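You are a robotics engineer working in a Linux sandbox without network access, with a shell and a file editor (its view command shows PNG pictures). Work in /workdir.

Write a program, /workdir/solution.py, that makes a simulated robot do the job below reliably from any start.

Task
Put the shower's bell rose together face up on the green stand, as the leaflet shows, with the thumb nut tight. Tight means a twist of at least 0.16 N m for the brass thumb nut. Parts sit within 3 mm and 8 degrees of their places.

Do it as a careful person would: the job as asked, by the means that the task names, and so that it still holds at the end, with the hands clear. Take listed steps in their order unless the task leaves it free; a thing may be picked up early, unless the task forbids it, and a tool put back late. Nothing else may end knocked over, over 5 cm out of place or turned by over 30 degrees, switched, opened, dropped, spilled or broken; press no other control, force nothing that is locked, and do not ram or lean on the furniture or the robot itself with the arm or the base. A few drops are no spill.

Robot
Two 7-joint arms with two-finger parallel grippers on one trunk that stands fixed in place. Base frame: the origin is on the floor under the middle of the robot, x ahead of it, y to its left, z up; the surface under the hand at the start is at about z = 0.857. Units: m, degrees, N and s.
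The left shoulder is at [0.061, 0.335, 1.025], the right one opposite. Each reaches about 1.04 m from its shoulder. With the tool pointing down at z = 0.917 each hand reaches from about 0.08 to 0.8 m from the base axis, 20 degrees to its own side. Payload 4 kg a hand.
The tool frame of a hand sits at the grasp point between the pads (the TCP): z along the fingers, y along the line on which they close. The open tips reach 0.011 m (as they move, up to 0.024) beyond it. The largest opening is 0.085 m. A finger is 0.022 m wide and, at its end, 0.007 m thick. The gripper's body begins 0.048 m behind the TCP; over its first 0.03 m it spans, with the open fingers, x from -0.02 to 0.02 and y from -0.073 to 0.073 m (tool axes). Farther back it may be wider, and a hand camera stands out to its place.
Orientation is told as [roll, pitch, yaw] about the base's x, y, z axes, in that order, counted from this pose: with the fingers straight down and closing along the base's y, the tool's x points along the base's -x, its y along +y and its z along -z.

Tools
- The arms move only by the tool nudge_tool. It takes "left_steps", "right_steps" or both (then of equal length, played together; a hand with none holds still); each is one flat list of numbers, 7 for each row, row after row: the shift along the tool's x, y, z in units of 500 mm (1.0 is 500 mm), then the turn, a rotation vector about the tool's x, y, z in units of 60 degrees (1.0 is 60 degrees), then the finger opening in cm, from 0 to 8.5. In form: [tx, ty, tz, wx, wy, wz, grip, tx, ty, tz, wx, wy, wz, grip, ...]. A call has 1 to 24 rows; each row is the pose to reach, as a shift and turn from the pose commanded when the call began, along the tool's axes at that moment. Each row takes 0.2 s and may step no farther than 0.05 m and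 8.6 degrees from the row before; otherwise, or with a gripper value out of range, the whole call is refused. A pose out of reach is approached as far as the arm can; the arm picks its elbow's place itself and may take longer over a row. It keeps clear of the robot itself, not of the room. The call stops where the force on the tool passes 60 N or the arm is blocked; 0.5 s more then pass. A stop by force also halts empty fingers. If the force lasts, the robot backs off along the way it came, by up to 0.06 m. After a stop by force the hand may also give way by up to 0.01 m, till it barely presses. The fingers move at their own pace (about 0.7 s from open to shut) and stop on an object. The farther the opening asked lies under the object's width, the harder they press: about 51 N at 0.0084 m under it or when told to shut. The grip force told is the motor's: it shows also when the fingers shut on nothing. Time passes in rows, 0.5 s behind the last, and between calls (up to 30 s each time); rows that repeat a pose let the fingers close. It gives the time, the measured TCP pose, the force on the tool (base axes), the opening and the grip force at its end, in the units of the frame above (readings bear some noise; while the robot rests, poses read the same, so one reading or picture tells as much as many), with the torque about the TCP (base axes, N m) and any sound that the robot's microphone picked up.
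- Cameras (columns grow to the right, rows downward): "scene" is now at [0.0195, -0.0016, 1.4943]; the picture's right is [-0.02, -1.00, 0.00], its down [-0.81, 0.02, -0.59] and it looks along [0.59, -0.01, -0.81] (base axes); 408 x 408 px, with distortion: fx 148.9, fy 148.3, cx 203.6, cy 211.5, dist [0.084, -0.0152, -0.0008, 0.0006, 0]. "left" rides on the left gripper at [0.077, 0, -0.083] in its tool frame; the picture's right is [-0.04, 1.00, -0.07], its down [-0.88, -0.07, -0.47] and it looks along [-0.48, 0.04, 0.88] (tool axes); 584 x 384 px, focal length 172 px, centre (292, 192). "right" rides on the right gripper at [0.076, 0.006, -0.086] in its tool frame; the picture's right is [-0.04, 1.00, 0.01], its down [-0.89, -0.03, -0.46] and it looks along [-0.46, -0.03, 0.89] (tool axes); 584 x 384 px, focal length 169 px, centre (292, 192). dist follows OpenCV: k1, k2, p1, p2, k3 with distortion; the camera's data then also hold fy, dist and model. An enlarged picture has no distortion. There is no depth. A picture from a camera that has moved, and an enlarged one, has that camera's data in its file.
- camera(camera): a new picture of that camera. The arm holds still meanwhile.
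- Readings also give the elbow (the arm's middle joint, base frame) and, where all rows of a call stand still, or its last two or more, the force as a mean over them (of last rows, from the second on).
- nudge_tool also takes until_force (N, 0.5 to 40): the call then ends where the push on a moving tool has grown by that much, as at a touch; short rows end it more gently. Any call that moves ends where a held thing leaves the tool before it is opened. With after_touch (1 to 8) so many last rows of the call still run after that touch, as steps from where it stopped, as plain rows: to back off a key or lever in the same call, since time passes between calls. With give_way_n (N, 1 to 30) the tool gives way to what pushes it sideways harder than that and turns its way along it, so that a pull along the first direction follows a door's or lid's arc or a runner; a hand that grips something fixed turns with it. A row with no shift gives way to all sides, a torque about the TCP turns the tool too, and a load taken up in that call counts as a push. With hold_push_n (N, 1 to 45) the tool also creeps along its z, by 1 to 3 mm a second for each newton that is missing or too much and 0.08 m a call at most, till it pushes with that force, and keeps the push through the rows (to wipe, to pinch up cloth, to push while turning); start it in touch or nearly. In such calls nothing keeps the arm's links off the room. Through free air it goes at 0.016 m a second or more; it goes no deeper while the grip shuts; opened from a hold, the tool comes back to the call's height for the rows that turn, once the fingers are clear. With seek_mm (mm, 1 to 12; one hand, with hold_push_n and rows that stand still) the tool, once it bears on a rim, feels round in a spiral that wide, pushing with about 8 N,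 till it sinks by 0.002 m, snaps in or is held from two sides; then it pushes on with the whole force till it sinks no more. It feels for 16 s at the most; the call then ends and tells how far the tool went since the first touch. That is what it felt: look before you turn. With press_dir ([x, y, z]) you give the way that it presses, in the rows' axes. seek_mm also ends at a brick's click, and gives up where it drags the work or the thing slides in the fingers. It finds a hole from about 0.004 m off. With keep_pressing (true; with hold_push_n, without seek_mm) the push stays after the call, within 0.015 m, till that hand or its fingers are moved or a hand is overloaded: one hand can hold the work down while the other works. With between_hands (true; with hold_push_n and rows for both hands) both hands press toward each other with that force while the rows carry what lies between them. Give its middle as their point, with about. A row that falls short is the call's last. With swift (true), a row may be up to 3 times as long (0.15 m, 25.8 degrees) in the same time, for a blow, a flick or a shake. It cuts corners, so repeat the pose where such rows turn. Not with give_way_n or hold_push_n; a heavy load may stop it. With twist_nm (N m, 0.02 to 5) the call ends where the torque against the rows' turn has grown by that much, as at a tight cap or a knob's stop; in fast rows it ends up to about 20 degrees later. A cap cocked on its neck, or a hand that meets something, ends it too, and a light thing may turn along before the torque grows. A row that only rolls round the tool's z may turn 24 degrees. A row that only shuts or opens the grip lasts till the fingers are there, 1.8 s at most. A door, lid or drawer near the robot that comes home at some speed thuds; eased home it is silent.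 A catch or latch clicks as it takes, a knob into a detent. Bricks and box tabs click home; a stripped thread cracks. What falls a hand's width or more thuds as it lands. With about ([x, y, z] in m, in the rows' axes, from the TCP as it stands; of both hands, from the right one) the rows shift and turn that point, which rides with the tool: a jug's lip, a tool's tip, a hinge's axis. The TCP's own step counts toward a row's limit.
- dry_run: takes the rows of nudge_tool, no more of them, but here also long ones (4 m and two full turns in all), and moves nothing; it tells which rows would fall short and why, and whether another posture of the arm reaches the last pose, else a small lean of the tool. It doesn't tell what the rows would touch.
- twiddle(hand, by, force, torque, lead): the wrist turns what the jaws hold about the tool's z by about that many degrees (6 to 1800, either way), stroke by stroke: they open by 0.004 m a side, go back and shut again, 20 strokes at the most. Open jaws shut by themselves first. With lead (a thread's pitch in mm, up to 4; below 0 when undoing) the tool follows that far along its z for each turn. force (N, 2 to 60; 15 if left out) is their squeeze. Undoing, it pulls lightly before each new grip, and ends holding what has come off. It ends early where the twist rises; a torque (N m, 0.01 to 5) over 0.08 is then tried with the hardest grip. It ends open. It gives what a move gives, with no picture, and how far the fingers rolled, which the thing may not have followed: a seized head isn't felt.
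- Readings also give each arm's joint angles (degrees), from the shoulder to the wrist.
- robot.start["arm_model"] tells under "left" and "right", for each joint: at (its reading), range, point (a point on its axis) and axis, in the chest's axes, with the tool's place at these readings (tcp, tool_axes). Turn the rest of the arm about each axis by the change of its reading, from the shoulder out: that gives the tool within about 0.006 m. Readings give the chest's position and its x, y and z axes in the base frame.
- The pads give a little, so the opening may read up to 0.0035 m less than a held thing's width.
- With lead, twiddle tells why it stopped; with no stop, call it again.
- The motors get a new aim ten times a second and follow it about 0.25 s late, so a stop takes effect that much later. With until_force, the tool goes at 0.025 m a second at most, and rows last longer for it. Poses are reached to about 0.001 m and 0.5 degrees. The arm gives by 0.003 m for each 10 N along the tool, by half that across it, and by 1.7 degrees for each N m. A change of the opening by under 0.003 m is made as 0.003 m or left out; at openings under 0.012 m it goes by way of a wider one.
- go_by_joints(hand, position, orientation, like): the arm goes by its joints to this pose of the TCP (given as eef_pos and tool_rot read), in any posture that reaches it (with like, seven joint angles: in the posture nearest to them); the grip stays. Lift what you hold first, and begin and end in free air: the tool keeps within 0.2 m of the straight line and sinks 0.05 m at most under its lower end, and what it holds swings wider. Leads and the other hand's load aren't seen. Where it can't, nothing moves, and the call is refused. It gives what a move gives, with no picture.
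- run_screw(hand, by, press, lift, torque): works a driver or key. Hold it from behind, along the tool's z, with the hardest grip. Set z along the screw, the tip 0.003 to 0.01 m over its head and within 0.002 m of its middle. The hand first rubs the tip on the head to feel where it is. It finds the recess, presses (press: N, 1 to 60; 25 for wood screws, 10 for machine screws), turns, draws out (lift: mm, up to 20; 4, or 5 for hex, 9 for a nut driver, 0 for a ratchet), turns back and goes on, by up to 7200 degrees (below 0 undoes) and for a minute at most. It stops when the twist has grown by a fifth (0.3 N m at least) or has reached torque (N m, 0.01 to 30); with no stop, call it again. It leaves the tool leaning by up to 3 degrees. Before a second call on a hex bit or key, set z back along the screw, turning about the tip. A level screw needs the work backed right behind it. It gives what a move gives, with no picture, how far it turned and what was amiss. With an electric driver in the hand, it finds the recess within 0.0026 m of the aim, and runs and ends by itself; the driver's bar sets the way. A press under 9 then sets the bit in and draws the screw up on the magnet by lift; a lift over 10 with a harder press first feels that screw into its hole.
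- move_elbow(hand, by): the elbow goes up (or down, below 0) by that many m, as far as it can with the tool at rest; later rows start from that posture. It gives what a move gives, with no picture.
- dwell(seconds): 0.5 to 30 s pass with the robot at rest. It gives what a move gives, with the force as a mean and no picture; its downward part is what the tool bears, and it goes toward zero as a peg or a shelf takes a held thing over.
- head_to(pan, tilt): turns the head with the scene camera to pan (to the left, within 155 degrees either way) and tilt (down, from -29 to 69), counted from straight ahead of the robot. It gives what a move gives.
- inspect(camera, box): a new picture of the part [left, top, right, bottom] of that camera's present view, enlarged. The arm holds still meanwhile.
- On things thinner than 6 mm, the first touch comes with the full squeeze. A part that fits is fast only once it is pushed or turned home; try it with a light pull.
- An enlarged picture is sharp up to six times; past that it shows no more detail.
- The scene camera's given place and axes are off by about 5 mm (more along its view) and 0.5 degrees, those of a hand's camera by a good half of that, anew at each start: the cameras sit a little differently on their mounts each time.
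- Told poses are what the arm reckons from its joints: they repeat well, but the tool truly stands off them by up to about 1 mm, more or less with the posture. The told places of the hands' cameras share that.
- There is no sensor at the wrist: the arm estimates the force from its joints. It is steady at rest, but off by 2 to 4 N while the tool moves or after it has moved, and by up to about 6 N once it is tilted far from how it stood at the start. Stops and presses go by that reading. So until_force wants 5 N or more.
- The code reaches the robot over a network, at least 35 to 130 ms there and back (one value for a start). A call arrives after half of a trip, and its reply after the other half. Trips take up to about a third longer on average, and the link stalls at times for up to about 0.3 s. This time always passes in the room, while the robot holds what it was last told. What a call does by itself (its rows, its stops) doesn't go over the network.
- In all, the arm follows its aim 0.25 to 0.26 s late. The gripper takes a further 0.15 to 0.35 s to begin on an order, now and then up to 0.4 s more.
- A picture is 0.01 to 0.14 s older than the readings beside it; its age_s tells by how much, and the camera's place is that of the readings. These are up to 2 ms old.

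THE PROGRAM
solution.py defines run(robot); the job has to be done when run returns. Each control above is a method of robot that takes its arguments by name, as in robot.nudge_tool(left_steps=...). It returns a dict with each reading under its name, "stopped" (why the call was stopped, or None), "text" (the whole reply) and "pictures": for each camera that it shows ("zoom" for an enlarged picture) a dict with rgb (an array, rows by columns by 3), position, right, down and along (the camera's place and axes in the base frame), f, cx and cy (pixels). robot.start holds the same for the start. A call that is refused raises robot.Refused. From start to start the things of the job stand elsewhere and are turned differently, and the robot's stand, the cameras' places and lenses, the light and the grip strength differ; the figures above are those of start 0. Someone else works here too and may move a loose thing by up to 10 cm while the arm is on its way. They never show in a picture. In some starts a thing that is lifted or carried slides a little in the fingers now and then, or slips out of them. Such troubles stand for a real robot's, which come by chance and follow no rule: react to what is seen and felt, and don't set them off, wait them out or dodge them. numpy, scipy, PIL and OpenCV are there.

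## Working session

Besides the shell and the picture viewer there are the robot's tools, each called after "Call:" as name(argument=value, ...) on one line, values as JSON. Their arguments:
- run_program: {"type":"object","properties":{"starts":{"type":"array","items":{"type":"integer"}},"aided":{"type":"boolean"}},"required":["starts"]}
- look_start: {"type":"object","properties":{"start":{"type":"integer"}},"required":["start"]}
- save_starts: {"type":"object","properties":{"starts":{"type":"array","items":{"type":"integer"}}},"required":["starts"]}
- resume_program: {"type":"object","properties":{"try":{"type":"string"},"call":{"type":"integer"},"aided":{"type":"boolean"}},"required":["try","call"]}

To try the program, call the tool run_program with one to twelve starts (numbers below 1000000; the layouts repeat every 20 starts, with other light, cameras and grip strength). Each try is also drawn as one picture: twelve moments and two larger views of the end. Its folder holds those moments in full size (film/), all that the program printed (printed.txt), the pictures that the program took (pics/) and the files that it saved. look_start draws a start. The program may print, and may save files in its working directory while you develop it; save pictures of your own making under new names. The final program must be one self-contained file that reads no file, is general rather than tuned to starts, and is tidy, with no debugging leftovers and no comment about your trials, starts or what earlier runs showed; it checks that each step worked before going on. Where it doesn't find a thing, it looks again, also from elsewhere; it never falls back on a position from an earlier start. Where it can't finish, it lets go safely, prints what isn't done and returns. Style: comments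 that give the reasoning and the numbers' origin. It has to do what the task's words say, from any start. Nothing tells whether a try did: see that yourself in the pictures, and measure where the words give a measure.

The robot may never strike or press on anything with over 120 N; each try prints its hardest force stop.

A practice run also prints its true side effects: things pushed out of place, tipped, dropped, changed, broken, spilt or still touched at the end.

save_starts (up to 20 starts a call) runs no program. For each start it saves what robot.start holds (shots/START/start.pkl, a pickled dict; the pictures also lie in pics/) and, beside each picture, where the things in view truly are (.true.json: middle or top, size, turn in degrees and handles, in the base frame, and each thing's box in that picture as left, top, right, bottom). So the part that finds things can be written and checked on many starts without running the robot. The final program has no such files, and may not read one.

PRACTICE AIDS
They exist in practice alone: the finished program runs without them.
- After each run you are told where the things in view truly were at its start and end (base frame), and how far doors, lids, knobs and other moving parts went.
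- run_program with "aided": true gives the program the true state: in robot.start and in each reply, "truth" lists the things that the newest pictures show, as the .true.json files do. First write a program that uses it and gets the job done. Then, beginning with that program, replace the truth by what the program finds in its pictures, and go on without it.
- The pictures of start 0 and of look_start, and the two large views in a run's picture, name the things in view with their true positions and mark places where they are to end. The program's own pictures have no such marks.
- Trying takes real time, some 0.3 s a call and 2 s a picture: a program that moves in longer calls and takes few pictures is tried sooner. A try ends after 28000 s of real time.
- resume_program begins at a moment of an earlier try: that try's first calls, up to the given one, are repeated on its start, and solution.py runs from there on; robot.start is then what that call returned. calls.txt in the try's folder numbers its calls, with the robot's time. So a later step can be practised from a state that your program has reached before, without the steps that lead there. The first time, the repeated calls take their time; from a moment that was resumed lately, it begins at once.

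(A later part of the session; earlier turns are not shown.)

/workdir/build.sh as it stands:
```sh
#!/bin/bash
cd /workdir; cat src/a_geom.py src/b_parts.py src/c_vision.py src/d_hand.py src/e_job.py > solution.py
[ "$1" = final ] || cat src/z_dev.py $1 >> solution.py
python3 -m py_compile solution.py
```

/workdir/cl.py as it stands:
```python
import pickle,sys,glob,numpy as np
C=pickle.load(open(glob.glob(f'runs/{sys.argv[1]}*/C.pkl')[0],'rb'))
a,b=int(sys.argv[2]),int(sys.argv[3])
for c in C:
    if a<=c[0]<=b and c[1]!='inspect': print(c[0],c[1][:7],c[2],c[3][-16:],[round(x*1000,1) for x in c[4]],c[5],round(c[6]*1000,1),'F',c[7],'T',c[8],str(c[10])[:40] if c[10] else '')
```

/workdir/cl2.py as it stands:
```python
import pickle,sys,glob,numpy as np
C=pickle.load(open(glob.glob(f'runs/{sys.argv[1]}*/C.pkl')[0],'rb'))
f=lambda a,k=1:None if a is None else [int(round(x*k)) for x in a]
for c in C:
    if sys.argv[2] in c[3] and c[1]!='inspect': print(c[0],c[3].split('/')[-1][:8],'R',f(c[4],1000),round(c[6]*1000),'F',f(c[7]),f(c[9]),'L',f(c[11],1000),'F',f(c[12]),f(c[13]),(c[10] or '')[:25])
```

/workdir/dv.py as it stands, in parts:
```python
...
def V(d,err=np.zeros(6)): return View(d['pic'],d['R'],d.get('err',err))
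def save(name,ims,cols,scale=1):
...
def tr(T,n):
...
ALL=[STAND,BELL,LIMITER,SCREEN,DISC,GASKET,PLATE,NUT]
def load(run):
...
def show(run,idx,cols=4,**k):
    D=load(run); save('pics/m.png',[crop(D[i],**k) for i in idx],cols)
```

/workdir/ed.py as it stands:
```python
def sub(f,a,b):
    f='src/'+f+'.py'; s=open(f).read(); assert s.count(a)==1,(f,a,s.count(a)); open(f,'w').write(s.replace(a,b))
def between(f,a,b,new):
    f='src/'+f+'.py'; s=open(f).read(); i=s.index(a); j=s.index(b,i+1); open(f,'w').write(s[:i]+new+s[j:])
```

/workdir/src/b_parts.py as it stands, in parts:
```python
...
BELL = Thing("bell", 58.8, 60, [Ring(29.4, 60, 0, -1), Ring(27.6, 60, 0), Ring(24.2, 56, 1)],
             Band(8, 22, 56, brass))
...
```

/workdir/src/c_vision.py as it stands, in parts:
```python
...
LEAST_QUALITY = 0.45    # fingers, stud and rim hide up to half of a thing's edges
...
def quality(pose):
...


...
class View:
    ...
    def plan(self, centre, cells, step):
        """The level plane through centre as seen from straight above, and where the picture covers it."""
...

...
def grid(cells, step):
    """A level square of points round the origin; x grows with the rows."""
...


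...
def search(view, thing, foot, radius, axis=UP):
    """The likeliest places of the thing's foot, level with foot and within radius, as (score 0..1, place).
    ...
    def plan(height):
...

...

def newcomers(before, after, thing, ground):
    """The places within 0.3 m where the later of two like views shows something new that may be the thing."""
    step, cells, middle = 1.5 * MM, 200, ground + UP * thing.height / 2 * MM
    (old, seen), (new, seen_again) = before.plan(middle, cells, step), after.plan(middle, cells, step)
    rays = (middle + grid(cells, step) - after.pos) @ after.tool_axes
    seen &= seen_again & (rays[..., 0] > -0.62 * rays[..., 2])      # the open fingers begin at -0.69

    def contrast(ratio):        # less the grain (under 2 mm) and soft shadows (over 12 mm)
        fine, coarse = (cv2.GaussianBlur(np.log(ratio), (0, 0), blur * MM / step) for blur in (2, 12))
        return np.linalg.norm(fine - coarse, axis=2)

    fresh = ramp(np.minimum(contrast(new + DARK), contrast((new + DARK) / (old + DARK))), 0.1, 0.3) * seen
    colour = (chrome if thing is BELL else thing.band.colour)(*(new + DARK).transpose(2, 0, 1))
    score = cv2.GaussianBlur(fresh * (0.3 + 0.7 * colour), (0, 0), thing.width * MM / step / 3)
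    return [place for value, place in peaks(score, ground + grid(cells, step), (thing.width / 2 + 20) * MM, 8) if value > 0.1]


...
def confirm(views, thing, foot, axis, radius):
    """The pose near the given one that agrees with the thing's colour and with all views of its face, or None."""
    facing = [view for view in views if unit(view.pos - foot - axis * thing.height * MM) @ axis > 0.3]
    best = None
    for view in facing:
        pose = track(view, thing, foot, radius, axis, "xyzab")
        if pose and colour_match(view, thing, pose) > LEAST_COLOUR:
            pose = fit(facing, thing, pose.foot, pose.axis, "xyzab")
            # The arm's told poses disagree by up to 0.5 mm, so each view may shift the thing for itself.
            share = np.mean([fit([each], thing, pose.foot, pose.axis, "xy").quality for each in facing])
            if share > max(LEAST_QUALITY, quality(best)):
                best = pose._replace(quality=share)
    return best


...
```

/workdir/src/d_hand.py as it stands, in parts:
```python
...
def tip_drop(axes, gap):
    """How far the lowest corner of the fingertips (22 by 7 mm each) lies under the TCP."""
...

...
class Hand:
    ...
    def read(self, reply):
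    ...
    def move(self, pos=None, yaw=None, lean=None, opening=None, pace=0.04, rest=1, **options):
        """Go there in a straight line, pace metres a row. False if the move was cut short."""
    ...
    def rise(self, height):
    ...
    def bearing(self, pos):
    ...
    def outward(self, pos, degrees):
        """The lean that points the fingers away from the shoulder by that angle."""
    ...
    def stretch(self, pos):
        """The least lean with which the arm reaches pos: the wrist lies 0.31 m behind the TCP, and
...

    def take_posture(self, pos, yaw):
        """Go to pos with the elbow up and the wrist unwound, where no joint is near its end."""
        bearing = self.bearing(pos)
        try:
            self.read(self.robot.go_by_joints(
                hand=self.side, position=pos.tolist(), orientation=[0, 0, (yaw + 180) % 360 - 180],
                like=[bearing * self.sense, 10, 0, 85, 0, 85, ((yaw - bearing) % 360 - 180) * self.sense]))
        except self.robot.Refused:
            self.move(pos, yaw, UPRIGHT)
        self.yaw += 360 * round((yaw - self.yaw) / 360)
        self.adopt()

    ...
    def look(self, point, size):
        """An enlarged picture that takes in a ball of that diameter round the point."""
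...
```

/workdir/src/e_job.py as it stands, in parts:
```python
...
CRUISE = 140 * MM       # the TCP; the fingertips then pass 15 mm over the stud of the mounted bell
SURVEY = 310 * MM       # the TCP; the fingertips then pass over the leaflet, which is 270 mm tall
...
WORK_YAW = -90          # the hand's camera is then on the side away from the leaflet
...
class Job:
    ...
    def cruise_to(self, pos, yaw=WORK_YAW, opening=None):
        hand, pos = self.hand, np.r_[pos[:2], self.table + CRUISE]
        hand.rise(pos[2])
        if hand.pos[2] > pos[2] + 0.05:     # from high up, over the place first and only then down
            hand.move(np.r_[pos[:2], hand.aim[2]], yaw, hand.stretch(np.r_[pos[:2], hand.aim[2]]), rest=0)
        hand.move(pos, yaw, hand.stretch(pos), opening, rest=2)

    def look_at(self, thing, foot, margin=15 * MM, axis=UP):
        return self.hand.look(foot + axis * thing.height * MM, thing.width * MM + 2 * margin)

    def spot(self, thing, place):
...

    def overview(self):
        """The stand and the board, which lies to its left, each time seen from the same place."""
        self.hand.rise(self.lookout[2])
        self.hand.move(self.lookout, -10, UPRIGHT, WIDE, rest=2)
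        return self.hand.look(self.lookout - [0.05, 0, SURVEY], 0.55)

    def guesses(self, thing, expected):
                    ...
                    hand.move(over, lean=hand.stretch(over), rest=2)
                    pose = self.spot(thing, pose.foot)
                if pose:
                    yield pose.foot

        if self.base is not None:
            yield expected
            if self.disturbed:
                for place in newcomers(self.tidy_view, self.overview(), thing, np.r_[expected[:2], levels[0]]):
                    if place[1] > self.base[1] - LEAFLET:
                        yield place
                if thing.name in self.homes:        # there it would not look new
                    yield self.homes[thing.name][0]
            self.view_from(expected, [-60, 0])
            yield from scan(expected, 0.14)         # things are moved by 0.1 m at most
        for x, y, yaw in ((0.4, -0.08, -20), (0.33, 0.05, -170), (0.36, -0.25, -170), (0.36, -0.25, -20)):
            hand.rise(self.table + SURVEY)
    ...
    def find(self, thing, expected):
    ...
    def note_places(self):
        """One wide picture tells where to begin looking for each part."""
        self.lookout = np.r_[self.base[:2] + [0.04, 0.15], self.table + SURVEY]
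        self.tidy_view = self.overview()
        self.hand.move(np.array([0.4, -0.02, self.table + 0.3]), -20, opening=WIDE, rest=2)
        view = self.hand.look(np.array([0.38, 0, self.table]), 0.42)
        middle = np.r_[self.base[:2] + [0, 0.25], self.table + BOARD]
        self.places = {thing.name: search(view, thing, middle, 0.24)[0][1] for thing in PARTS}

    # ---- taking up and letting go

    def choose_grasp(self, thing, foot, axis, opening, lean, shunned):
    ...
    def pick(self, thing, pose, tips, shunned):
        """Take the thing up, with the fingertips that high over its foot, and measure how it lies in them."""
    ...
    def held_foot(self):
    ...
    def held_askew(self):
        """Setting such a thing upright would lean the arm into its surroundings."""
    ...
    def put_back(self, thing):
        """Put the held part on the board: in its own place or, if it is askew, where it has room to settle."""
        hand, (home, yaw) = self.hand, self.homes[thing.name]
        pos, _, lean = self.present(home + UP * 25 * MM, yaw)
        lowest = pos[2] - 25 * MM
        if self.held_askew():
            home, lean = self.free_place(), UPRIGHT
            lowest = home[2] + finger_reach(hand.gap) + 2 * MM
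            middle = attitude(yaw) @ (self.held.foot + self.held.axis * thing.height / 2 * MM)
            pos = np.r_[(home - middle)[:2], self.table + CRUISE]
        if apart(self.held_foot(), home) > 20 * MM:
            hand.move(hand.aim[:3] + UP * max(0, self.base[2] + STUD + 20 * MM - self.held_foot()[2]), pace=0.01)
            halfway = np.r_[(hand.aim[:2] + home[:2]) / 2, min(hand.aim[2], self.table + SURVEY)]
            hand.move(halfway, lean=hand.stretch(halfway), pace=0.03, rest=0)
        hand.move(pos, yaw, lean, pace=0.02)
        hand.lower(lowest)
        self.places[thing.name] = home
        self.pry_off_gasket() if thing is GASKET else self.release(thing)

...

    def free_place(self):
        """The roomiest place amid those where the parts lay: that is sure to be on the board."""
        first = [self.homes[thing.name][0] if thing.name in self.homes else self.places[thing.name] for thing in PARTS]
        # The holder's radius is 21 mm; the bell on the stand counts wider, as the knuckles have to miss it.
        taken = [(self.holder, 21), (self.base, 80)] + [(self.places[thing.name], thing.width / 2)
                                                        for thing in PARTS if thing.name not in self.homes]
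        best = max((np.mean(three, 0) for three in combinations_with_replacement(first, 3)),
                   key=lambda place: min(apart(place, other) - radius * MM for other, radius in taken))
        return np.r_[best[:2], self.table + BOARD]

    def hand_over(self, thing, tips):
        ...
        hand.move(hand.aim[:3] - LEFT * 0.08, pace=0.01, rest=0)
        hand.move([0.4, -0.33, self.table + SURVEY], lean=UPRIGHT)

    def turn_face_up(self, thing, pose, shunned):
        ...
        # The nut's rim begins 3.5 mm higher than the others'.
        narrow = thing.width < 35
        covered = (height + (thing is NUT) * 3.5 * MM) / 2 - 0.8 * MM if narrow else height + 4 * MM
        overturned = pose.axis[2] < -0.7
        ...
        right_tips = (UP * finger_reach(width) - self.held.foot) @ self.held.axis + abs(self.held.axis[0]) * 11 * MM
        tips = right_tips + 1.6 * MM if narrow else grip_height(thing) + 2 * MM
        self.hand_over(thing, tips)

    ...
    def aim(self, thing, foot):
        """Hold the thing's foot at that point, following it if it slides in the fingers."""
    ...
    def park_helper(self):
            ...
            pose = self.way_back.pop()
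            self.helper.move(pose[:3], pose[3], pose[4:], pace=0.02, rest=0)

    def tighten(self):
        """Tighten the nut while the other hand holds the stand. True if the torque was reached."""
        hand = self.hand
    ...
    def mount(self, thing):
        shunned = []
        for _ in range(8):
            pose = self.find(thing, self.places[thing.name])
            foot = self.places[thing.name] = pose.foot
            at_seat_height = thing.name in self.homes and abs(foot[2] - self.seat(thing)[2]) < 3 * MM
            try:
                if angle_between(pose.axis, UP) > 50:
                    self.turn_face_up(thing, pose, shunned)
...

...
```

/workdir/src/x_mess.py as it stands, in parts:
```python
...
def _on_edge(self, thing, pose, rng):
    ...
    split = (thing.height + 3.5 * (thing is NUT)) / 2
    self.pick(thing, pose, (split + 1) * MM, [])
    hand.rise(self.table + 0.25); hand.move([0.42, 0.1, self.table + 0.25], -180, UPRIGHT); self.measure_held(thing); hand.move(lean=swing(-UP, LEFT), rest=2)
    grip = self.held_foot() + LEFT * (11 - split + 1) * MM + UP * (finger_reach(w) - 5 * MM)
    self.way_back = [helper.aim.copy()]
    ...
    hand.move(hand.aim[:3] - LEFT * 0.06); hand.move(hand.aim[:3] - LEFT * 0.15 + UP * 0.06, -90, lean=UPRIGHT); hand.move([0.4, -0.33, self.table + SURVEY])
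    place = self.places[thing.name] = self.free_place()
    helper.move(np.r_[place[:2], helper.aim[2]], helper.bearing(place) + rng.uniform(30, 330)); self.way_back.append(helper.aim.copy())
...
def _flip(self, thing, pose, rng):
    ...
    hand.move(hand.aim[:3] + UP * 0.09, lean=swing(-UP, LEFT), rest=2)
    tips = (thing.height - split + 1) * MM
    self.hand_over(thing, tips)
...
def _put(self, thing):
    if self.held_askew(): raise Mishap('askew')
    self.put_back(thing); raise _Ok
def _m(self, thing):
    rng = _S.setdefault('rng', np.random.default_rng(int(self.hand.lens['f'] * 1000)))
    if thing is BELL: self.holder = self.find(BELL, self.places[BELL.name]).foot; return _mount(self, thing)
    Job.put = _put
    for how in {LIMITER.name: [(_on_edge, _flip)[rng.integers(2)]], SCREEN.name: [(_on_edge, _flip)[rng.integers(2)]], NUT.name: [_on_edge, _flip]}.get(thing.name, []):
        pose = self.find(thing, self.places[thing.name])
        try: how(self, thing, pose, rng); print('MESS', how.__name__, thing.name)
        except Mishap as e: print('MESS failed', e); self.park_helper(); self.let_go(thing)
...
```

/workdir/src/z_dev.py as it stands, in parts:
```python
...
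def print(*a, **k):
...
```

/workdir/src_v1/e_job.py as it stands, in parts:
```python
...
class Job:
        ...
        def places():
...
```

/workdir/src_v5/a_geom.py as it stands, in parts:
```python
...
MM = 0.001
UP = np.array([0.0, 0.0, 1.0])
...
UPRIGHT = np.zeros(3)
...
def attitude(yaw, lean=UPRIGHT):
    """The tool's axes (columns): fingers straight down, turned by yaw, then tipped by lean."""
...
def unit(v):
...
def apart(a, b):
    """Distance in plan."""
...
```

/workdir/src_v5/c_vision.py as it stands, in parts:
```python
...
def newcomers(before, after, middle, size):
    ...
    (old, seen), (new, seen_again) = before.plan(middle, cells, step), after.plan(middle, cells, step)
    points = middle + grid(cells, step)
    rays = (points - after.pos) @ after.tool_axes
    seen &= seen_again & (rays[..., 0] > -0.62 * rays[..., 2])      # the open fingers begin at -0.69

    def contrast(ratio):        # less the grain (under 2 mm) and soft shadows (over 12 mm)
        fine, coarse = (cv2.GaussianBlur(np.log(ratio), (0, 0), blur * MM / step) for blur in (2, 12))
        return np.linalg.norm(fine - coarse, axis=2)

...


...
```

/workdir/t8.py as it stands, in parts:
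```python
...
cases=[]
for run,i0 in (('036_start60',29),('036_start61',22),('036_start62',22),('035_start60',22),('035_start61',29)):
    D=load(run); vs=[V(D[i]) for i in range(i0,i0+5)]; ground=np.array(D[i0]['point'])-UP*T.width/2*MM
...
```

```bash
cd /workdir; for r in 61 63 65 66; do echo == $r; grep -h 'MESS\| The \|!!\|<< find\| side ' runs/039_start$r/log.txt | grep -v 'stand\|bell' | sed 's/gap.*//; s/right hand out of reach, approached as far as the arm can//; s/hand out of reach, approached as far as the arm can//; s/side \[.*[0-9]\] \([a-z]\)/side \1/' | cut -c1-170; done | grep -v 'side [a-z]* None'
```

```text
== 61
 122.3 #90 << find flow limiter Pose([290.4   8.7 871.7] ax[ 0.1 -0.4] q1.00) 
 147.6 #106 !! nudge_tool  ['the right forearm leant on something, up to 37 N', 'stopped in row 13 (right hand): the arm was blocked; the commanded pose is now the measur
 195.7 #124 MESS _on_edge flow limiter
 222.3 #141       side yaw39 tilt90
 222.3 #141 << find flow limiter Pose([285.1  17.4 881.5] ax[-36.2  44.4] q0.78) z0.00 
 304.7 #172 << find flow limiter Pose([290.6   8.8 872.2] ax[ 0.2 -0.7] q1.00) 
 327.5 #186 The flow limiter _on_edge OK
 332.3 #191 << find grit screen Pose([262.1 117.6 871.5] ax[-2.3  3.3] q0.87) 
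 399.5 #221 MESS _flip grit screen
 428.2 #238       side yaw143 tilt180
 482.7 #259       side yaw143 tilt180
 526.4 #276       side yaw143 tilt180
 550.5 #281 << find grit screen Pose([289.    7.8 891.1] ax[-0.  -0.5] q0.99) z-1.00 
 590.3 #301 !! nudge_tool  ['heard: thud', 'stopped in row 16 (right hand): the held thing left the tool; the commanded pose is now the measured one'] [0.4203, -0.0, 1.22
 597.2 #304 The grit screen: the fingers did not close on it.
 634.4 #325       side yaw-172 tilt180
 686.1 #346       side yaw-172 tilt180
 728.0 #363       side yaw-172 tilt180
 750.2 #368 << find grit screen Pose([242.1 192.1 881.2] ax[ 0.3 -0.5] q0.99) z-1.00 
 831.7 #405 << find grit screen Pose([290.3   9.3 881.1] ax[-0.4  0.4] q1.00) 
 859.5 #421 The grit screen _flip OK
 864.3 #426 << find thumb nut Pose([261.4  75.  871.7] ax[ 0.6 -0.6] q0.99) 
 938.7 #461 MESS _on_edge thumb nut
 965.6 #478       side yaw-64 tilt180
1014.4 #499       side yaw-64 tilt180
1054.3 #516       side yaw-64 tilt180
1094.0 #533       side yaw-64 tilt180
1132.6 #550       side yaw-64 tilt180
1153.1 #555 << find thumb nut Pose([291.4  34.4 887.6] ax[-0.  -0.1] q0.87) z-1.00 
1232.0 #590 << find thumb nut Pose([289.3   8.2 881.1] ax[0.5 0.2] q1.00) 
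1261.0 #609 The thumb nut _on_edge OK
1265.7 #614 << find thumb nut Pose([261.9  75.5 871.7] ax[ 0.9 -0.5] q1.00) 
1333.7 #645 MESS _flip thumb nut
1361.3 #662       side yaw-88 tilt180
1409.2 #683       side yaw-88 tilt180
1450.7 #700       side yaw-88 tilt180
1489.7 #717       side yaw-88 tilt180
1527.2 #734       side yaw-88 tilt180
1547.8 #739 << find thumb nut Pose([291.4   8.8 896.8] ax[ 0.1 -0.3] q0.87) z-1.00 
1562.9 #747 The thumb nut: the fingers did not close on it.
1568.2 #752 << find thumb nut Pose([290.   10.4 897.4] ax[-0.1 -0.1] q0.88) z-1.00 
1648.6 #790 << find thumb nut Pose([288.9   9.3 881.7] ax[-0.2 -0.2] q1.00) 
1674.8 #806 The thumb nut _flip OK
== 63
 173.2 #137 << find flow limiter Pose([354.1 -19.6 857. ] ax[-0.1 -0.4] q1.00) 
 241.7 #169 MESS _on_edge flow limiter
 268.2 #186       side yaw177 tilt90
 316.3 #207       side yaw177 tilt90
 316.3 #207 << find flow limiter Pose([383.8 -26.  866.8] ax[ -3.2 -57.2] q0.91) z0.00 
 407.1 #242 << find flow limiter Pose([385.  -20.5 857.7] ax[ 0.4 -1.1] q1.00) 
 433.3 #258 The flow limiter _on_edge OK
 437.7 #263 << find grit screen Pose([365.3  93.1 856.2] ax[-0.5  0.8] q1.00) 
 451.6 #272 MESS failed the fingers did not close on it
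 456.6 #277 << find grit screen Pose([343.9  63.1 857.3] ax[-0.2 -0.1] q1.00) 
 481.9 #291 The grit screen _on_edge OK
 487.4 #296 << find thumb nut Pose([359.2  18.  856.7] ax[-0.   0.2] q1.00) 
 559.6 #330 MESS _on_edge thumb nut
 587.5 #347       side yaw8 tilt90
 587.5 #347 << find thumb nut Pose([350.1   9.2 868.6] ax[-7.7 56.8] q0.91) z-0.01 
 678.0 #380 << find thumb nut Pose([350.7   7.4 858. ] ax[-1.2 -0.3] q1.00) 
 702.8 #397 The thumb nut _on_edge OK
 707.9 #402 << find thumb nut Pose([359.3  19.  857. ] ax[0.2 0.1] q0.99) 
 774.0 #433 MESS _flip thumb nut
 781.2 #438 << find thumb nut Pose([350.2   7.6 873.3] ax[ 0.1 -0.3] q0.87) z-1.00 
 860.9 #476 << find thumb nut Pose([349.4   8.3 857.6] ax[ 0.6 -0.9] q1.00) 
 882.9 #490 The thumb nut _flip OK
== 65
 115.8 #83 << find flow limiter Pose([ 264.9 -225.2  873.9] ax[-0.7  0.1] q1.00) 
 165.3 #106 !! nudge_tool  ['left : row 16 (row 16: joint 6 at its end (1 is at the shoulder); short by 0.014 m and 4.0 degrees)'] [0.3993, -0.3308, 1.179]
 187.7 #113 MESS _flip flow limiter
 194.4 #118 << find flow limiter Pose([ 266.2 -225.1  883.4] ax[  8.3 -11.1] q0.81) z-0.97 
 212.1 #128 The flow limiter: the fingers did not close on it.
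 236.9 #145       side yaw44 tilt180
 268.0 #154 << find flow limiter Pose([ 318.3 -204.5  884.1] ax[-0.  -0.9] q1.00) z-1.00 
 327.5 #181 !! nudge_tool  ['left : row 16 (row 16: joint 6 at its end (1 is at the shoulder); short by 0.014 m and 4.0 degrees)'] [0.3999, -0.3297, 1.1797]
 355.3 #193 << find flow limiter Pose([ 266.  -225.2  874. ] ax[-2.6  1.7] q1.00) 
 382.1 #211 The flow limiter _flip OK
 387.2 #216 << find grit screen Pose([271.5 -66.7 874. ] ax[-1.2  1.2] q1.00) 
 430.0 #238 MESS failed the fingers did not close on it
 469.1 #256 << find grit screen Pose([ 265.9 -225.6  883.9] ax[-1.1  0.8] q1.00) 
 496.4 #271 The grit screen _flip OK
 502.2 #276 << find thumb nut Pose([ 269.1 -164.4  874.1] ax[-1.1 -0.2] q0.98) 
 563.0 #307 !! nudge_tool  ['left : row 4 (row 4: the arm would meet the other arm; short by 0.007 m and 4.0 degrees)'] [0.4, -0.3303, 1.1778]
 583.9 #314 MESS _on_edge thumb nut
 609.9 #331       side yaw177 tilt180
 657.3 #352       side yaw177 tilt180
 698.7 #369       side yaw177 tilt180
 698.7 #369 << find thumb nut Pose([ 368.1 -361.8  908.4] ax[-40.2  40.5] q0.54) z-0.10 
 725.1 #379 The thumb nut: something is in the fingers' way.
 760.0 #400       side yaw177 tilt180
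 760.0 #400 << find thumb nut Pose([ 354.8 -355.4  938.8] ax[-41.2 -31.5] q0.50) z0.42 
 788.0 #408 The thumb nut: something is in the fingers' way.
 821.0 #429       side yaw177 tilt180
 821.0 #429 << find thumb nut Pose([ 350.6 -341.7  961.1] ax[-17.8  52.7] q0.56) z0.24 
 846.9 #436 The thumb nut: the fingers did not close on it.
 882.7 #458       side yaw177 tilt180
 882.7 #458 << find thumb nut Pose([ 355.4 -337.1  966.3] ax[-32.3  45.3] q0.49) z0.24 
 912.5 #466 The thumb nut: the fingers did not close on it.
 945.4 #487       side yaw177 tilt180
 945.4 #487 << find thumb nut Pose([ 352.8 -338.5  961.7] ax[-24.2  49.8] q0.47) z0.25 
 981.1 #501 The thumb nut: the fingers did not close on it.
1014.4 #522       side yaw177 tilt180
1014.4 #522 << find thumb nut Pose([ 352.9 -339.7  961.2] ax[-24.1  50. ] q0.53) z0.25 
1040.0 #530 The thumb nut: the fingers did not close on it.
1077.5 #551       side yaw177 tilt180
1077.5 #551 << find thumb nut Pose([ 354.7 -335.6  963.8] ax[-26.7  46.8] q0.55) z0.34 
1110.5 #560 The thumb nut: the fingers did not close on it.
1144.4 #581       side yaw177 tilt180
1144.4 #581 << find thumb nut Pose([ 349.6 -341.   962.3] ax[-19.8  51. ] q0.57) z0.30 
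1169.7 #588 The thumb nut: the fingers did not close on it.
1177.3 #593 The thumb nut _on_edge FAILED the thumb nut is not in its place after eight tries
1206.9 #609       side yaw177 tilt180
1206.9 #609 << find thumb nut Pose([ 342.9 -337.6  971.1] ax[-17.5  53.7] q0.47) z0.17 
1238.3 #619 MESS failed the fingers did not close on it
1263.4 #636       side yaw177 tilt180
1263.4 #636 << find thumb nut Pose([ 352.2 -341.5  959.8] ax[-21.4  50.4] q0.49) z0.29 
1289.6 #644 The thumb nut: the fingers did not close on it.
1326.7 #665       side yaw177 tilt180
1326.7 #665 << find thumb nut Pose([ 348.6 -346.4  956.2] ax[-18.4  53.1] q0.53) z0.20 
1361.7 #679 The thumb nut: something is in the fingers' way.
1394.7 #700       side yaw177 tilt180
1394.7 #700 << find thumb nut Pose([ 340.6 -334.6  976.5] ax[-18.6  54. ] q0.48) z0.08 
1420.4 #708 The thumb nut: the fingers did not close on it.
1449.1 #726       side yaw177 tilt180
1449.1 #726 << find thumb nut Pose([ 341.7 -337.5  970.5] ax[-17.6  52.8] q0.46) z0.23 
1481.0 #739 The thumb nut: something is in the fingers' way.
1506.3 #756       side yaw177 tilt180
1556.5 #778       side yaw177 tilt180
1598.0 #797       side yaw177 tilt180
1615.5 #799 !! nudge_tool  ['stopped in row 4 (right hand): the force on the tool passed its limit at 60 N (the readings are from after the stop); the commanded pose is n
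1616.7 #801 !! nudge_tool  ['stopped in row 2 (right hand): the force on the tool passed its limit at 60 N (the readings are from after the stop); the commanded pose is n
1638.2 #814       side yaw177 tilt180
1659.4 #819 << find thumb nut Pose([ 280.4 -197.2  888.9] ax[ 0.9 -1.2] q0.87) z-1.00 
1716.9 #846 !! nudge_tool  ['left : row 17 (row 17: joint 6 at its end (1 is at the shoulder); short by 0.015 m and 4.0 degrees)'] [0.4004, -0.3285, 1.1794]
1743.5 #858 << find thumb nut Pose([ 263.1 -224.   877.9] ax[ 9.2 39. ] q0.88) 
1763.3 #869 The thumb nut: askew.
1790.6 #883 << find thumb nut Pose([ 266.1 -233.3  878.6] ax[-0.9 42.1] q0.89) z0.68 
1805.3 #892 The thumb nut: askew.
1831.1 #905 << find thumb nut Pose([ 266.1 -234.4  879.1] ax[-8.  41.6] q0.89) z0.67 
1849.9 #915 The thumb nut: the fingers did not close on it.
1851.8 #916 The thumb nut _flip FAILED the thumb nut is not in its place after eight tries
== 66
 132.4 #102 << find flow limiter Pose([292.4 -92.4 872.7] ax[-2.5  0.6] q1.00) 
 204.6 #136 MESS _on_edge flow limiter
 229.5 #153       side yaw-14 tilt90
 229.5 #153 << find flow limiter Pose([293.1 -85.2 881.9] ax[13.5 55.7] q0.54) z0.01 
 317.1 #186 << find flow limiter Pose([293.6 -92.8 872.1] ax[-2.6  1.7] q1.00) 
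 339.7 #200 The flow limiter _on_edge OK
 344.5 #205 << find grit screen Pose([300.5   1.6 871.3] ax[-0.6  1.1] q1.00) 
 357.4 #213 MESS failed the fingers did not close on it
 361.9 #218 << find grit screen Pose([304.3   2.4 872.1] ax[ 0.1 -0. ] q1.00) 
 382.6 #232 The grit screen _on_edge OK
 387.1 #237 << find thumb nut Pose([290.6 -41.3 871.9] ax[ 0.4 -0.3] q1.00) 
 455.7 #269 MESS _on_edge thumb nut
 480.4 #286       side yaw-142 tilt90
 527.6 #307       side yaw-142 tilt90
 566.9 #324       side yaw-142 tilt90
 605.2 #341       side yaw-142 tilt90
 641.7 #358       side yaw-142 tilt90
 682.2 #375       side yaw-142 tilt90
 682.2 #375 << find thumb nut Pose([294.2 -71.  882.7] ax[-35.   45.4] q0.92) z-0.00 
 777.0 #415 << find thumb nut Pose([292.9 -77.3 875.6] ax[ 6.6 39.7] q0.93) 
 791.5 #426 The thumb nut: askew.
 817.4 #439 << find thumb nut Pose([292.  -80.8 878.8] ax[-0.5 45.9] q0.97) z0.60 
 898.0 #474 << find thumb nut Pose([291.2 -78.7 874.1] ax[ 1.2 19.3] q0.97) 
 922.2 #490 The thumb nut _on_edge OK
 926.4 #495 << find thumb nut Pose([290.9 -40.2 871.9] ax[ 0.5 -0.7] q0.97) 
 933.2 #500 !! nudge_tool  [': row 1 (row 1: joint 1 at its end (1 is at the shoulder); short by 0.014 m and 0.0 degrees)'] [0.2922, -0.0404, 0.9466]
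 935.1 #501 !! nudge_tool  [': row 7 (row 7: joint 1 at its end (1 is at the shoulder); short by 0.004 m and 1.0 degrees)'] [0.2942, -0.0408, 0.936]
 937.8 #502 !! nudge_tool  [': row 9 (row 9: joint 1 at its end (1 is at the shoulder); short by 0.004 m and 0.0 degrees)'] [0.2955, -0.0412, 0.9231]
 939.8 #503 !! nudge_tool  [': row 7 (row 7: joint 1 at its end (1 is at the shoulder); short by 0.004 m and 1.0 degrees)'] [0.2968, -0.0416, 0.9122]
 939.8 #503 MESS failed something is in the fingers' way
 944.0 #508 << find thumb nut Pose([290.9 -40.2 871.6] ax[ 0.4 -0.4] q1.00) 
 950.0 #513 !! nudge_tool  [': row 1 (row 1: joint 1 at its end (1 is at the shoulder); short by 0.011 m and 0.0 degrees)'] [0.2919, -0.0415, 0.9427]
 951.4 #514 !! nudge_tool  [': row 4 (row 4: joint 1 at its end (1 is at the shoulder); short by 0.003 m and 0.0 degrees)'] [0.2929, -0.0417, 0.9375]
 952.7 #515 !! nudge_tool  [': row 4 (row 4: joint 1 at its end (1 is at the shoulder); short by 0.003 m and 0.0 degrees)'] [0.2945, -0.0411, 0.9325]
 954.6 #516 !! nudge_tool  [': row 7 (row 7: joint 1 at its end (1 is at the shoulder); short by 0.004 m and 0.0 degrees)'] [0.2958, -0.0419, 0.9217]
 954.6 #516 The thumb nut: something is in the fingers' way.
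 958.9 #521 << find thumb nut Pose([291.1 -40.4 871.3] ax[ 0.4 -0. ] q1.00) 
 965.3 #526 !! nudge_tool  [': row 1 (row 1: joint 1 at its end (1 is at the shoulder); short by 0.011 m and 0.0 degrees)'] [0.2915, -0.0417, 0.9421]
 967.8 #527 !! nudge_tool  [': row 8 (row 8: joint 1 at its end (1 is at the shoulder); short by 0.004 m and 0.0 degrees)'] [0.2928, -0.0422, 0.93]
 969.4 #528 !! nudge_tool  [': row 5 (row 5: joint 1 at its end (1 is at the shoulder); short by 0.003 m and 1.0 degrees)'] [0.2949, -0.0417, 0.9239]
 971.1 #529 !! nudge_tool  [': row 6 (row 6: joint 1 at its end (1 is at the shoulder); short by 0.003 m and 1.0 degrees)'] [0.2971, -0.0411, 0.9153]
 971.1 #529 The thumb nut: something is in the fingers' way.
 975.8 #534 << find thumb nut Pose([291.2 -40.7 871.3] ax[-0.4  0.8] q1.00) 
 982.9 #539 !! nudge_tool  [': row 1 (row 1: joint 1 at its end (1 is at the shoulder); short by 0.011 m and 0.0 degrees)'] [0.2912, -0.0422, 0.9417]
 984.2 #540 !! nudge_tool  [': row 4 (row 4: joint 1 at its end (1 is at the shoulder); short by 0.003 m and 0.0 degrees)'] [0.2927, -0.0414, 0.9369]
 985.5 #541 !! nudge_tool  [': row 4 (row 4: joint 1 at its end (1 is at the shoulder); short by 0.003 m and 0.0 degrees)'] [0.2941, -0.0411, 0.9315]
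 987.5 #542 !! nudge_tool  [': row 7 (row 7: joint 1 at its end (1 is at the shoulder); short by 0.003 m and 0.0 degrees)'] [0.2948, -0.0425, 0.92]
 987.5 #542 The thumb nut: something is in the fingers' way.
 992.7 #547 << find thumb nut Pose([290.8 -40.4 871.5] ax[ 0.6 -0.2] q1.00) 
 999.7 #553 !! nudge_tool  [': row 1 (row 1: joint 1 at its end (1 is at the shoulder); short by 0.012 m and 1.0 degrees)'] [0.2923, -0.0403, 0.9424]
1001.4 #554 !! nudge_tool  [': row 6 (row 6: joint 1 at its end (1 is at the shoulder); short by 0.003 m and 1.0 degrees)'] [0.2941, -0.0404, 0.9332]
1003.2 #555 !! nudge_tool  [': row 6 (row 6: joint 1 at its end (1 is at the shoulder); short by 0.003 m and 0.0 degrees)'] [0.2958, -0.0405, 0.9243]
1005.9 #556 !! nudge_tool  [': row 9 (row 9: joint 1 at its end (1 is at the shoulder); short by 0.004 m and 1.0 degrees)'] [0.2973, -0.0417, 0.9114]
1005.9 #556 The thumb nut: something is in the fingers' way.
1010.5 #561 << find thumb nut Pose([291.2 -40.9 870.8] ax[-0.   1.4] q0.99) 
1017.2 #566 !! nudge_tool  [': row 1 (row 1: joint 1 at its end (1 is at the shoulder); short by 0.011 m and 0.0 degrees)'] [0.2919, -0.0415, 0.9407]
1019.0 #567 !! nudge_tool  [': row 6 (row 6: joint 1 at its end (1 is at the shoulder); short by 0.004 m and 1.0 degrees)'] [0.2946, -0.0404, 0.9321]
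1020.3 #568 !! nudge_tool  [': row 4 (row 4: joint 1 at its end (1 is at the shoulder); short by 0.003 m and 0.0 degrees)'] [0.2963, -0.0402, 0.9269]
1021.6 #569 !! nudge_tool  [': row 4 (row 4: joint 1 at its end (1 is at the shoulder); short by 0.003 m and 1.0 degrees)'] [0.2979, -0.0396, 0.9219]
1021.6 #569 The thumb nut: something is in the fingers' way.
1025.9 #574 << find thumb nut Pose([291.3 -41.2 871.8] ax[-1.8  3.2] q0.76) 
1035.9 #579 !! nudge_tool  [': row 1 (row 1: joint 1 at its end (1 is at the shoulder); short by 0.011 m and 0.0 degrees)'] [0.2913, -0.042, 0.9422]
1037.2 #580 !! nudge_tool  [': row 4 (row 4: joint 1 at its end (1 is at the shoulder); short by 0.003 m and 0.0 degrees)'] [0.2934, -0.0414, 0.9371]
1038.5 #581 !! nudge_tool  [': row 4 (row 4: joint 1 at its end (1 is at the shoulder); short by 0.003 m and 0.0 degrees)'] [0.2953, -0.0413, 0.9317]
1039.9 #582 !! nudge_tool  [': row 4 (row 4: joint 1 at its end (1 is at the shoulder); short by 0.003 m and 1.0 degrees)'] [0.2968, -0.0406, 0.9276]
1039.9 #582 The thumb nut: something is in the fingers' way.
1044.3 #587 << find thumb nut Pose([290.8 -40.1 871.8] ax[ 0.6 -0.4] q1.00) 
1051.0 #592 !! nudge_tool  [': row 1 (row 1: joint 1 at its end (1 is at the shoulder); short by 0.011 m and 0.0 degrees)'] [0.292, -0.0404, 0.9419]
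1053.5 #593 !! nudge_tool  [': row 8 (row 8: joint 1 at its end (1 is at the shoulder); short by 0.004 m and 0.0 degrees)'] [0.2928, -0.0411, 0.9298]
1055.5 #594 !! nudge_tool  [': row 7 (row 7: joint 1 at its end (1 is at the shoulder); short by 0.004 m and 1.0 degrees)'] [0.295, -0.0407, 0.9198]
1056.8 #595 !! nudge_tool  [': row 4 (row 4: joint 1 at its end (1 is at the shoulder); short by 0.003 m and 0.0 degrees)'] [0.296, -0.0402, 0.9149]
1056.8 #595 The thumb nut: something is in the fingers' way.
1062.1 #600 << find thumb nut Pose([291.5 -41.  871.3] ax[-1.4  2. ] q1.00) 
1069.8 #605 !! nudge_tool  [': row 1 (row 1: joint 1 at its end (1 is at the shoulder); short by 0.011 m and 0.0 degrees)'] [0.2926, -0.0419, 0.9416]
1071.7 #606 !! nudge_tool  [': row 7 (row 7: joint 1 at its end (1 is at the shoulder); short by 0.004 m and 1.0 degrees)'] [0.2942, -0.0422, 0.932]
1074.0 #607 !! nudge_tool  [': row 7 (row 7: joint 1 at its end (1 is at the shoulder); short by 0.004 m and 1.0 degrees)'] [0.296, -0.043, 0.9214]
1076.0 #608 !! nudge_tool  [': row 7 (row 7: joint 1 at its end (1 is at the shoulder); short by 0.004 m and 0.0 degrees)'] [0.2975, -0.0435, 0.9117]
1076.0 #608 The thumb nut: something is in the fingers' way.
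1077.5 #609 The thumb nut _flip FAILED the thumb nut is not in its place after eight tries
```

```bash
cd /workdir; python3 cl.py 039_start65 797 802 | cut -c1-150; python3 cl2.py 039_start61 '' | awk '$1>=104 && $1<=106' | cut -c1-110; python3 cl2.py 039_start66 '' | awk '$1==500' | cut -c1-110; python3 - <<'EOF'
import pickle,glob,numpy as np
for p in sorted(glob.glob('runs/034*/C.pkl')):
    C=pickle.load(open(p,'rb')); J=np.array([c[9] for c in C if c[9] is not None][8:])
    print(p[5:16],J.min(0).round(),J.max(0).round())
s=pickle.load(open('shots/0/start.pkl','rb')); print(s['arm_model']['right']['range'])
EOF
cat > t12.py <<'EOF'
from dv import *
import re
ims=[]
for run in ('039_start61','039_start63','039_start65','039_start66','037_start64','036_start60','036_start61'):
    D=load(run); ov=[d for d in D if d['tag'].endswith('overview')]
    for d in ov[1:]:
        T=next(t for t in ALL if t.name.endswith(re.search(r'find:(\w+)',d['tag'])[1])); t=tr(d['truth'],T.name)
        if t is None: continue
        st=tr(ov[0]['truth'],'stand'); g=np.r_[t[:2]+[0.02,0.03],st[2]-0.029]
        P=newcomers(V(ov[0]),V(d),T,g); k=[i for i,p in enumerate(P) if apart(p,t)<0.02]
        print(run,T.name,k,len(P),end=' | ')
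        if not k or k[0]>0:
            im=np.ascontiguousarray(V(d).plan(g+UP*T.height/2*MM,200,0.0015)[0])
            for i,p in enumerate(P): c=((p-g)[1::-1]/0.0015+200).astype(int).tolist(); cv2.circle(im,c,12,(255,0,0)); cv2.putText(im,str(i),(c[0]+12,c[1]),0,0.5,(255,0,0))
            cv2.putText(im,T.name,(5,15),0,0.5,(255,0,255)); ims.append(im)
save('pics/m.png',ims[::2][:8],4)
EOF
python3 t12.py
```

```text
798 nudge_t 1614.1 /find:nut [325.2, -392.8, 1016.7] [1.6, 1.3, -155.3] 86.3 F [-8.8, -2.1, 20.4] T [-0.98, -1.08, -0.65] 
799 nudge_t 1615.5 /find:nut [322.8, -392.3, 1013.6] [1.9, 1.3, -135.1] 85.3 F [-1.4, 3.8, 3.5] T [-0.41, -0.16, 0.0] stopped in row 4 (right hand): t
801 nudge_t 1616.7 /find:nut [325.5, -390.8, 1015.2] [2.5, 1.2, -132.7] 85.3 F [-1.2, 2.2, 1.3] T [-0.43, 0.1, -0.08] stopped in row 2 (right hand): t
104  R [421, 101, 1116] 22 F [0, 0, 1] [59, 38, 24, 41, -14, 103, -43] L [360, 400, 1190] F [0, -1, -1] [-32, 
106  R [420, 103, 1125] 22 F [-4, 0, 1] [17, 25, -3, 114, -99, 70, 52] L [360, 400, 1190] F [0, 0, -1] [-32, 0
500 pick:nut R [292, -40, 947] 32 F [-3, 1, -2] [175, -41, 94, 110, 43, 72, -6] L [362, 399, 1192] F [-1, 0, 1
034_start66 [-12.   1. -15.  59. -19.  45. -91.] [ 67.  37.  40. 120.   3. 101. 145.]
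034_start67 [  -9.   -1.  -15.   61.  -12.   44. -100.] [ 70.  37.  28. 120.   2.  99. 139.]
034_start68 [ -6.  -8. -24.  58.  -1.  44. -95.] [ 51.  33.  20. 127.  10. 101. 142.]
034_start69 [ -7.  -9.  -6.  60. -15.  43. -92.] [ 67.  39.  38. 131.   6.  99. 162.]
034_start70 [ -5.   9. -24.  50. -17.  50. -97.] [ 67.  43.  50. 108.   7. 104. 134.]
034_start71 [  -2.    7.  -26.   48.  -16.   49. -103.] [ 72.  50.  47. 112.   8. 100. 128.]
034_start72 [ -9.   8. -21.  46. -26.  49. -90.] [ 69.  49.  51. 112.   6. 106. 139.]
034_start73 [ -7.   9. -22.  42. -23.  50. -94.] [ 68.  46.  52. 108.   7. 108. 136.]
034_start74 [ -9.   3. -17.  49. -31.  50. -94.] [ 80.  52.  44. 117.   4. 103. 141.]
034_start75 [ 26.  -2.   5.  56. -13.  48. -70.] [ 72.  23.  39. 122.   1. 104. 145.]
[[-175.0, 175.0], [-126.0, 126.0], [-175.0, 175.0], [2.0, 145.0], [-175.0, 175.0], [-117.0, 117.0], [-175.0, 175.0]]
039_start61 grit screen [2] 8 | 039_start61 grit screen [0] 8 | 039_start61 thumb nut [4] 8 | 039_start61 thumb nut [4] 8 | 039_start63 flow limiter [0] 8 | 039_start65 flow limiter [0] 8 | 039_start65 thumb nut [3] 8 | 039_start65 thumb nut [3] 8 | 039_start66 thumb nut [3] 8 | 037_start64 flow limiter [1] 8 | 037_start64 grit screen [2] 8 | 037_start64 spreader disc [0] 8 | 037_start64 nozzle plate [0] 6 | 037_start64 thumb nut [] 8 | 036_start60 bell [0] 8 | 036_start61 bell [0] 7 | 
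```

View /workdir/pics/m.png

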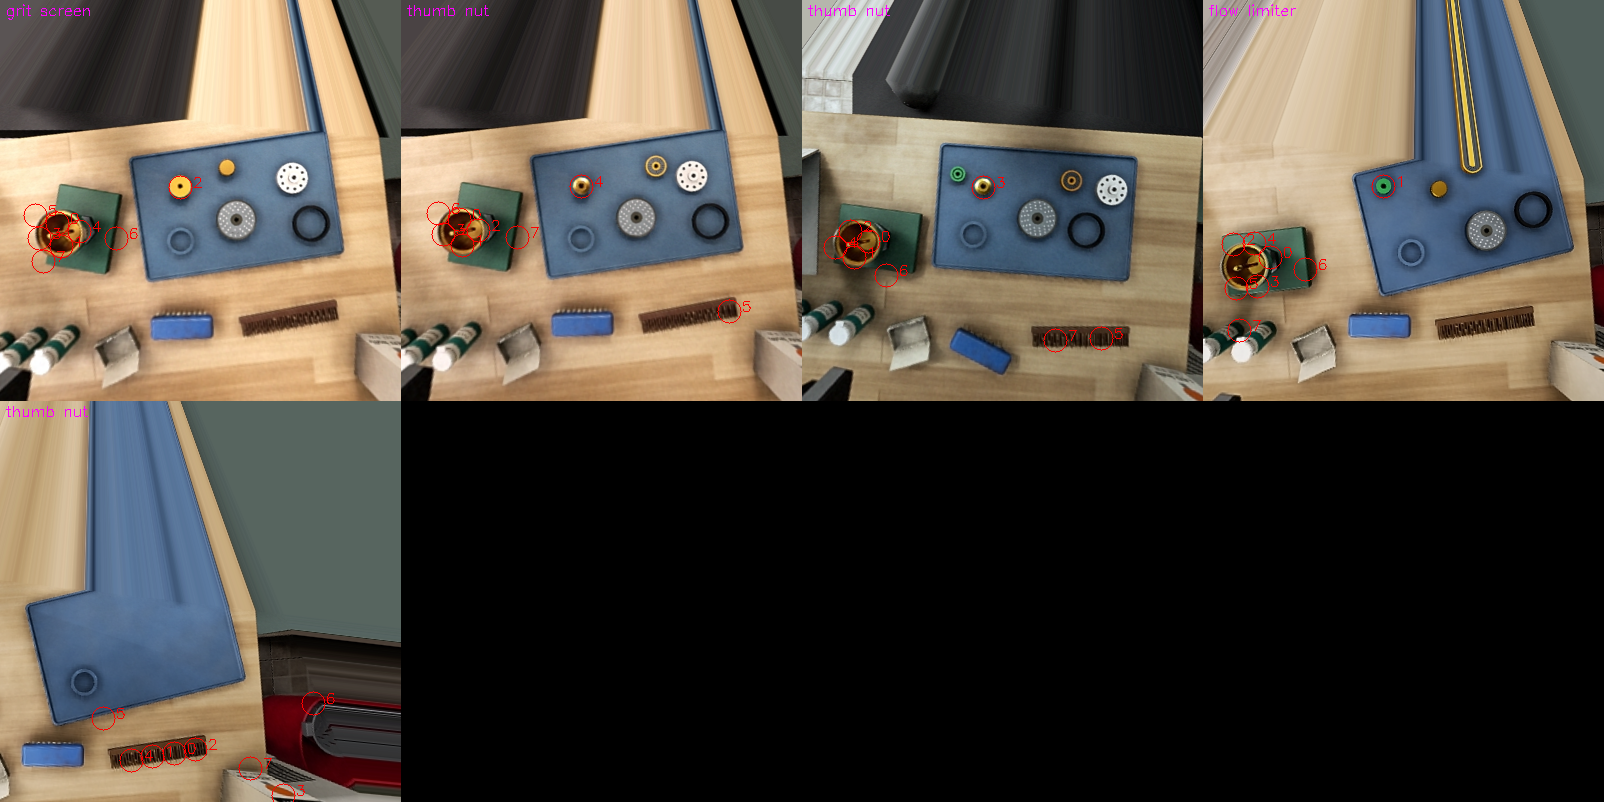

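```bash
cd /workdir; cat > e16.py <<'EOF'
from ed import *
sub('c_vision','''def newcomers(before, after, thing, ground):
    """The places within 0.3 m where the later of two like views shows something new that may be the thing."""''',
'''def newcomers(before, after, thing, ground, known):
    """The places within 0.3 m where the later of two like views shows something new that may be the thing.
    What shows within 40 mm of the known points does not count."""''')
sub('c_vision','''    rays = (middle + grid(cells, step) - after.pos) @ after.tool_axes
    seen &= seen_again & (rays[..., 0] > -0.62 * rays[..., 2])      # the open fingers begin at -0.69
''','''    points = middle + grid(cells, step)
    rays = (points - after.pos) @ after.tool_axes
    seen &= seen_again & (rays[..., 0] > -0.62 * rays[..., 2])      # the open fingers begin at -0.69
    for point in known:
        seen &= np.linalg.norm(np.cross(unit(points - after.pos), point - after.pos), axis=2) > 40 * MM
''')
sub('c_vision','(thing.width / 2 + 20) * MM, 8) if value > 0.1]','(thing.width / 2 + 20) * MM, 5) if value > 0.1]')
sub('c_vision','''            if share > max(LEAST_QUALITY, quality(best)):''','''            # At a steep slant a single ring fits half of many a curved edge.
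            needed = 0.65 if len(thing.rings) == 1 and pose.axis[2] < 0.95 else LEAST_QUALITY
            if share > max(needed, quality(best)):''')
sub('e_job','''        if hand.pos[2] > pos[2] + 0.05:     # from high up, over the place first and only then down
            hand.move(np.r_[pos[:2], hand.aim[2]], yaw, hand.stretch(np.r_[pos[:2], hand.aim[2]]), rest=0)
''','''        if hand.pos[2] > pos[2] + 0.05:     # from high up, over the place first and only then down
            hand.move(np.r_[pos[:2], hand.aim[2]], yaw, hand.stretch(np.r_[pos[:2], hand.aim[2]]), rest=0)
        elif self.base is not None and abs(yaw - hand.aim[3]) > 20:
            for x, y, turned in (hand.aim[[0, 1, 3]], (*pos[:2], yaw)):
                if y < self.base[1] - 5 * MM:       # right of the stand the leaflet leaves no room to turn
                    hand.move([x, self.base[1], pos[2]], turned, rest=0)
''')
sub('e_job','''        return self.hand.look(self.lookout - [0.05, 0, SURVEY], 0.55)''','''        return self.hand.look(self.lookout - UP * SURVEY, 1.0)''')
sub('e_job','''                for place in newcomers(self.tidy_view, self.overview(), thing, np.r_[expected[:2], levels[0]]):''',
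'''                rose = [self.base + UP * z * MM for z in (30, 50, 70) if BELL in self.stack]
                for place in newcomers(self.tidy_view, self.overview(), thing, np.r_[expected[:2], levels[0]], rose):''')
sub('e_job','''        self.lookout = np.r_[self.base[:2] + [0.04, 0.15], self.table + SURVEY]
        self.tidy_view = self.overview()
''','')
sub('e_job','''0.24)[0][1] for thing in PARTS}
''','''0.24)[0][1] for thing in PARTS}
        self.lookout = np.array([np.median(list(self.places.values()), 0)[0] + 0.04, self.base[1] + 0.15, self.table + SURVEY])
        self.tidy_view = self.overview()
''')
sub('e_job','''    def free_place(self):
        """The roomiest place amid those where the parts lay: that is sure to be on the board."""
        first = [self.homes[thing.name][0] if thing.name in self.homes else self.places[thing.name] for thing in PARTS]''',
'''    def free_place(self, thing):
        """The roomiest place for the thing amid those where the parts lay: that is sure to be on the board."""
        first = [self.homes[part.name][0] if part.name in self.homes else self.places[part.name] for part in PARTS]''')
sub('e_job','''[(self.places[thing.name], thing.width / 2)
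                                                        for thing in PARTS if thing.name not in self.homes]''',
'''[(self.places[part.name], part.width / 2)
                                                        for part in PARTS if part not in self.stack + [thing]]''')
sub('e_job','place = self.places[thing.name] = self.free_place()','place = self.places[thing.name] = self.free_place(thing)')
sub('e_job','narrow = thing.width < 35','narrow = thing.width < 28')
sub('e_job','/ 2 - 0.8 * MM if narrow','/ 2 - 0.5 * MM if narrow')
sub('e_job','right_tips + 1.6 * MM if narrow','right_tips + MM if narrow')
sub('e_job','hand.move([0.4, -0.33, self.table + SURVEY], lean=UPRIGHT)','hand.move([0.4, -0.42, self.table + SURVEY], lean=UPRIGHT)')
between('e_job','''        if self.held_askew():
            home, lean''','        if apart(self.held_foot(), home) > 20','''        if self.held_askew():
            # Up to 60 degrees askew, it tips back onto its foot if the hand leans by 25 towards the shoulder.
            home, axis = self.free_place(thing), attitude(0) @ self.held.axis
            yaw = hand.bearing(home) - np.clip(np.degrees(np.arctan2(axis[1], axis[0])) % 360, 30, 330)
            lean = hand.outward(home, 25 * (axis[2] > 0.5))
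            lowest = home[2] + tip_drop(attitude(yaw, lean), hand.gap) + MM
            middle = attitude(yaw, lean) @ (self.held.foot + self.held.axis * thing.height / 2 * MM)
            pos = np.r_[(home - middle)[:2], self.table + CRUISE]
''')
sub('e_job','''        for _ in range(8):
            pose = self.find(''','''        for _ in range(8):
            if self.hand.wound_up():
                self.hand.rise(self.lookout[2])
                self.hand.move(self.lookout, WORK_YAW, UPRIGHT)
                self.hand.take_posture(self.lookout, WORK_YAW)
            pose = self.find(''')
sub('e_job','''            self.helper.move(pose[:3], pose[3], pose[4:], pace=0.02, rest=0)
''','''            self.helper.move(pose[:3], pose[3], pose[4:], pace=0.02, rest=0)
        if self.helper.wound_up():
            self.helper.take_posture(self.helper.pos, self.helper.yaw)
''')
sub('d_hand','''    def take_posture(''','''    def wound_up(self):
        """The arm picks its elbow's place itself, and over many moves that can drift towards a joint's end."""
        return abs(self.joints[2]) > 60

    def take_posture(''')
s=open('src/x_mess.py').read().replace('self.free_place()','self.free_place(thing)').replace('-0.33','-0.42').replace('self.table + 0.25], -180','self.table + 0.27], -180').replace('0.42, 0.1,','0.40, 0.13,')
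s=s.replace("    self.pick(thing, pose, (split + 1) * MM, [])","    self.pick(thing, pose, (split + 0.5 if w < 0.028 else 1.5) * MM, [])").replace("tips = (thing.height - split + 1) * MM","tips = (thing.height - split + 0.5 if w < 0.028 else 3.5) * MM").replace("(11 - split + 1) * MM","(11 - split + 0.5 if w < 0.028 else 0) * MM")
open('src/x_mess.py','w').write(s)
EOF
PYTHONPATH=. python3 e16.py; ./build.sh src/x_mess.py
cat > lg2.sh <<'EOF'
#!/bin/bash
for d in runs/$1_*; do echo == $d; grep -h "MESS\| The \|!!\|Done\|Not done\|Trace$2" $d/log.txt | grep -v 'twiddle' | sed 's/gap.*//; s/hand out of reach, approached as far as the arm can//; s/(1 is at the shoulder)//; s/nudge_tool//' | cut -c1-130 | head -${3:-30}; done
EOF
chmod +x lg2.sh
```

```text
(no output)
```

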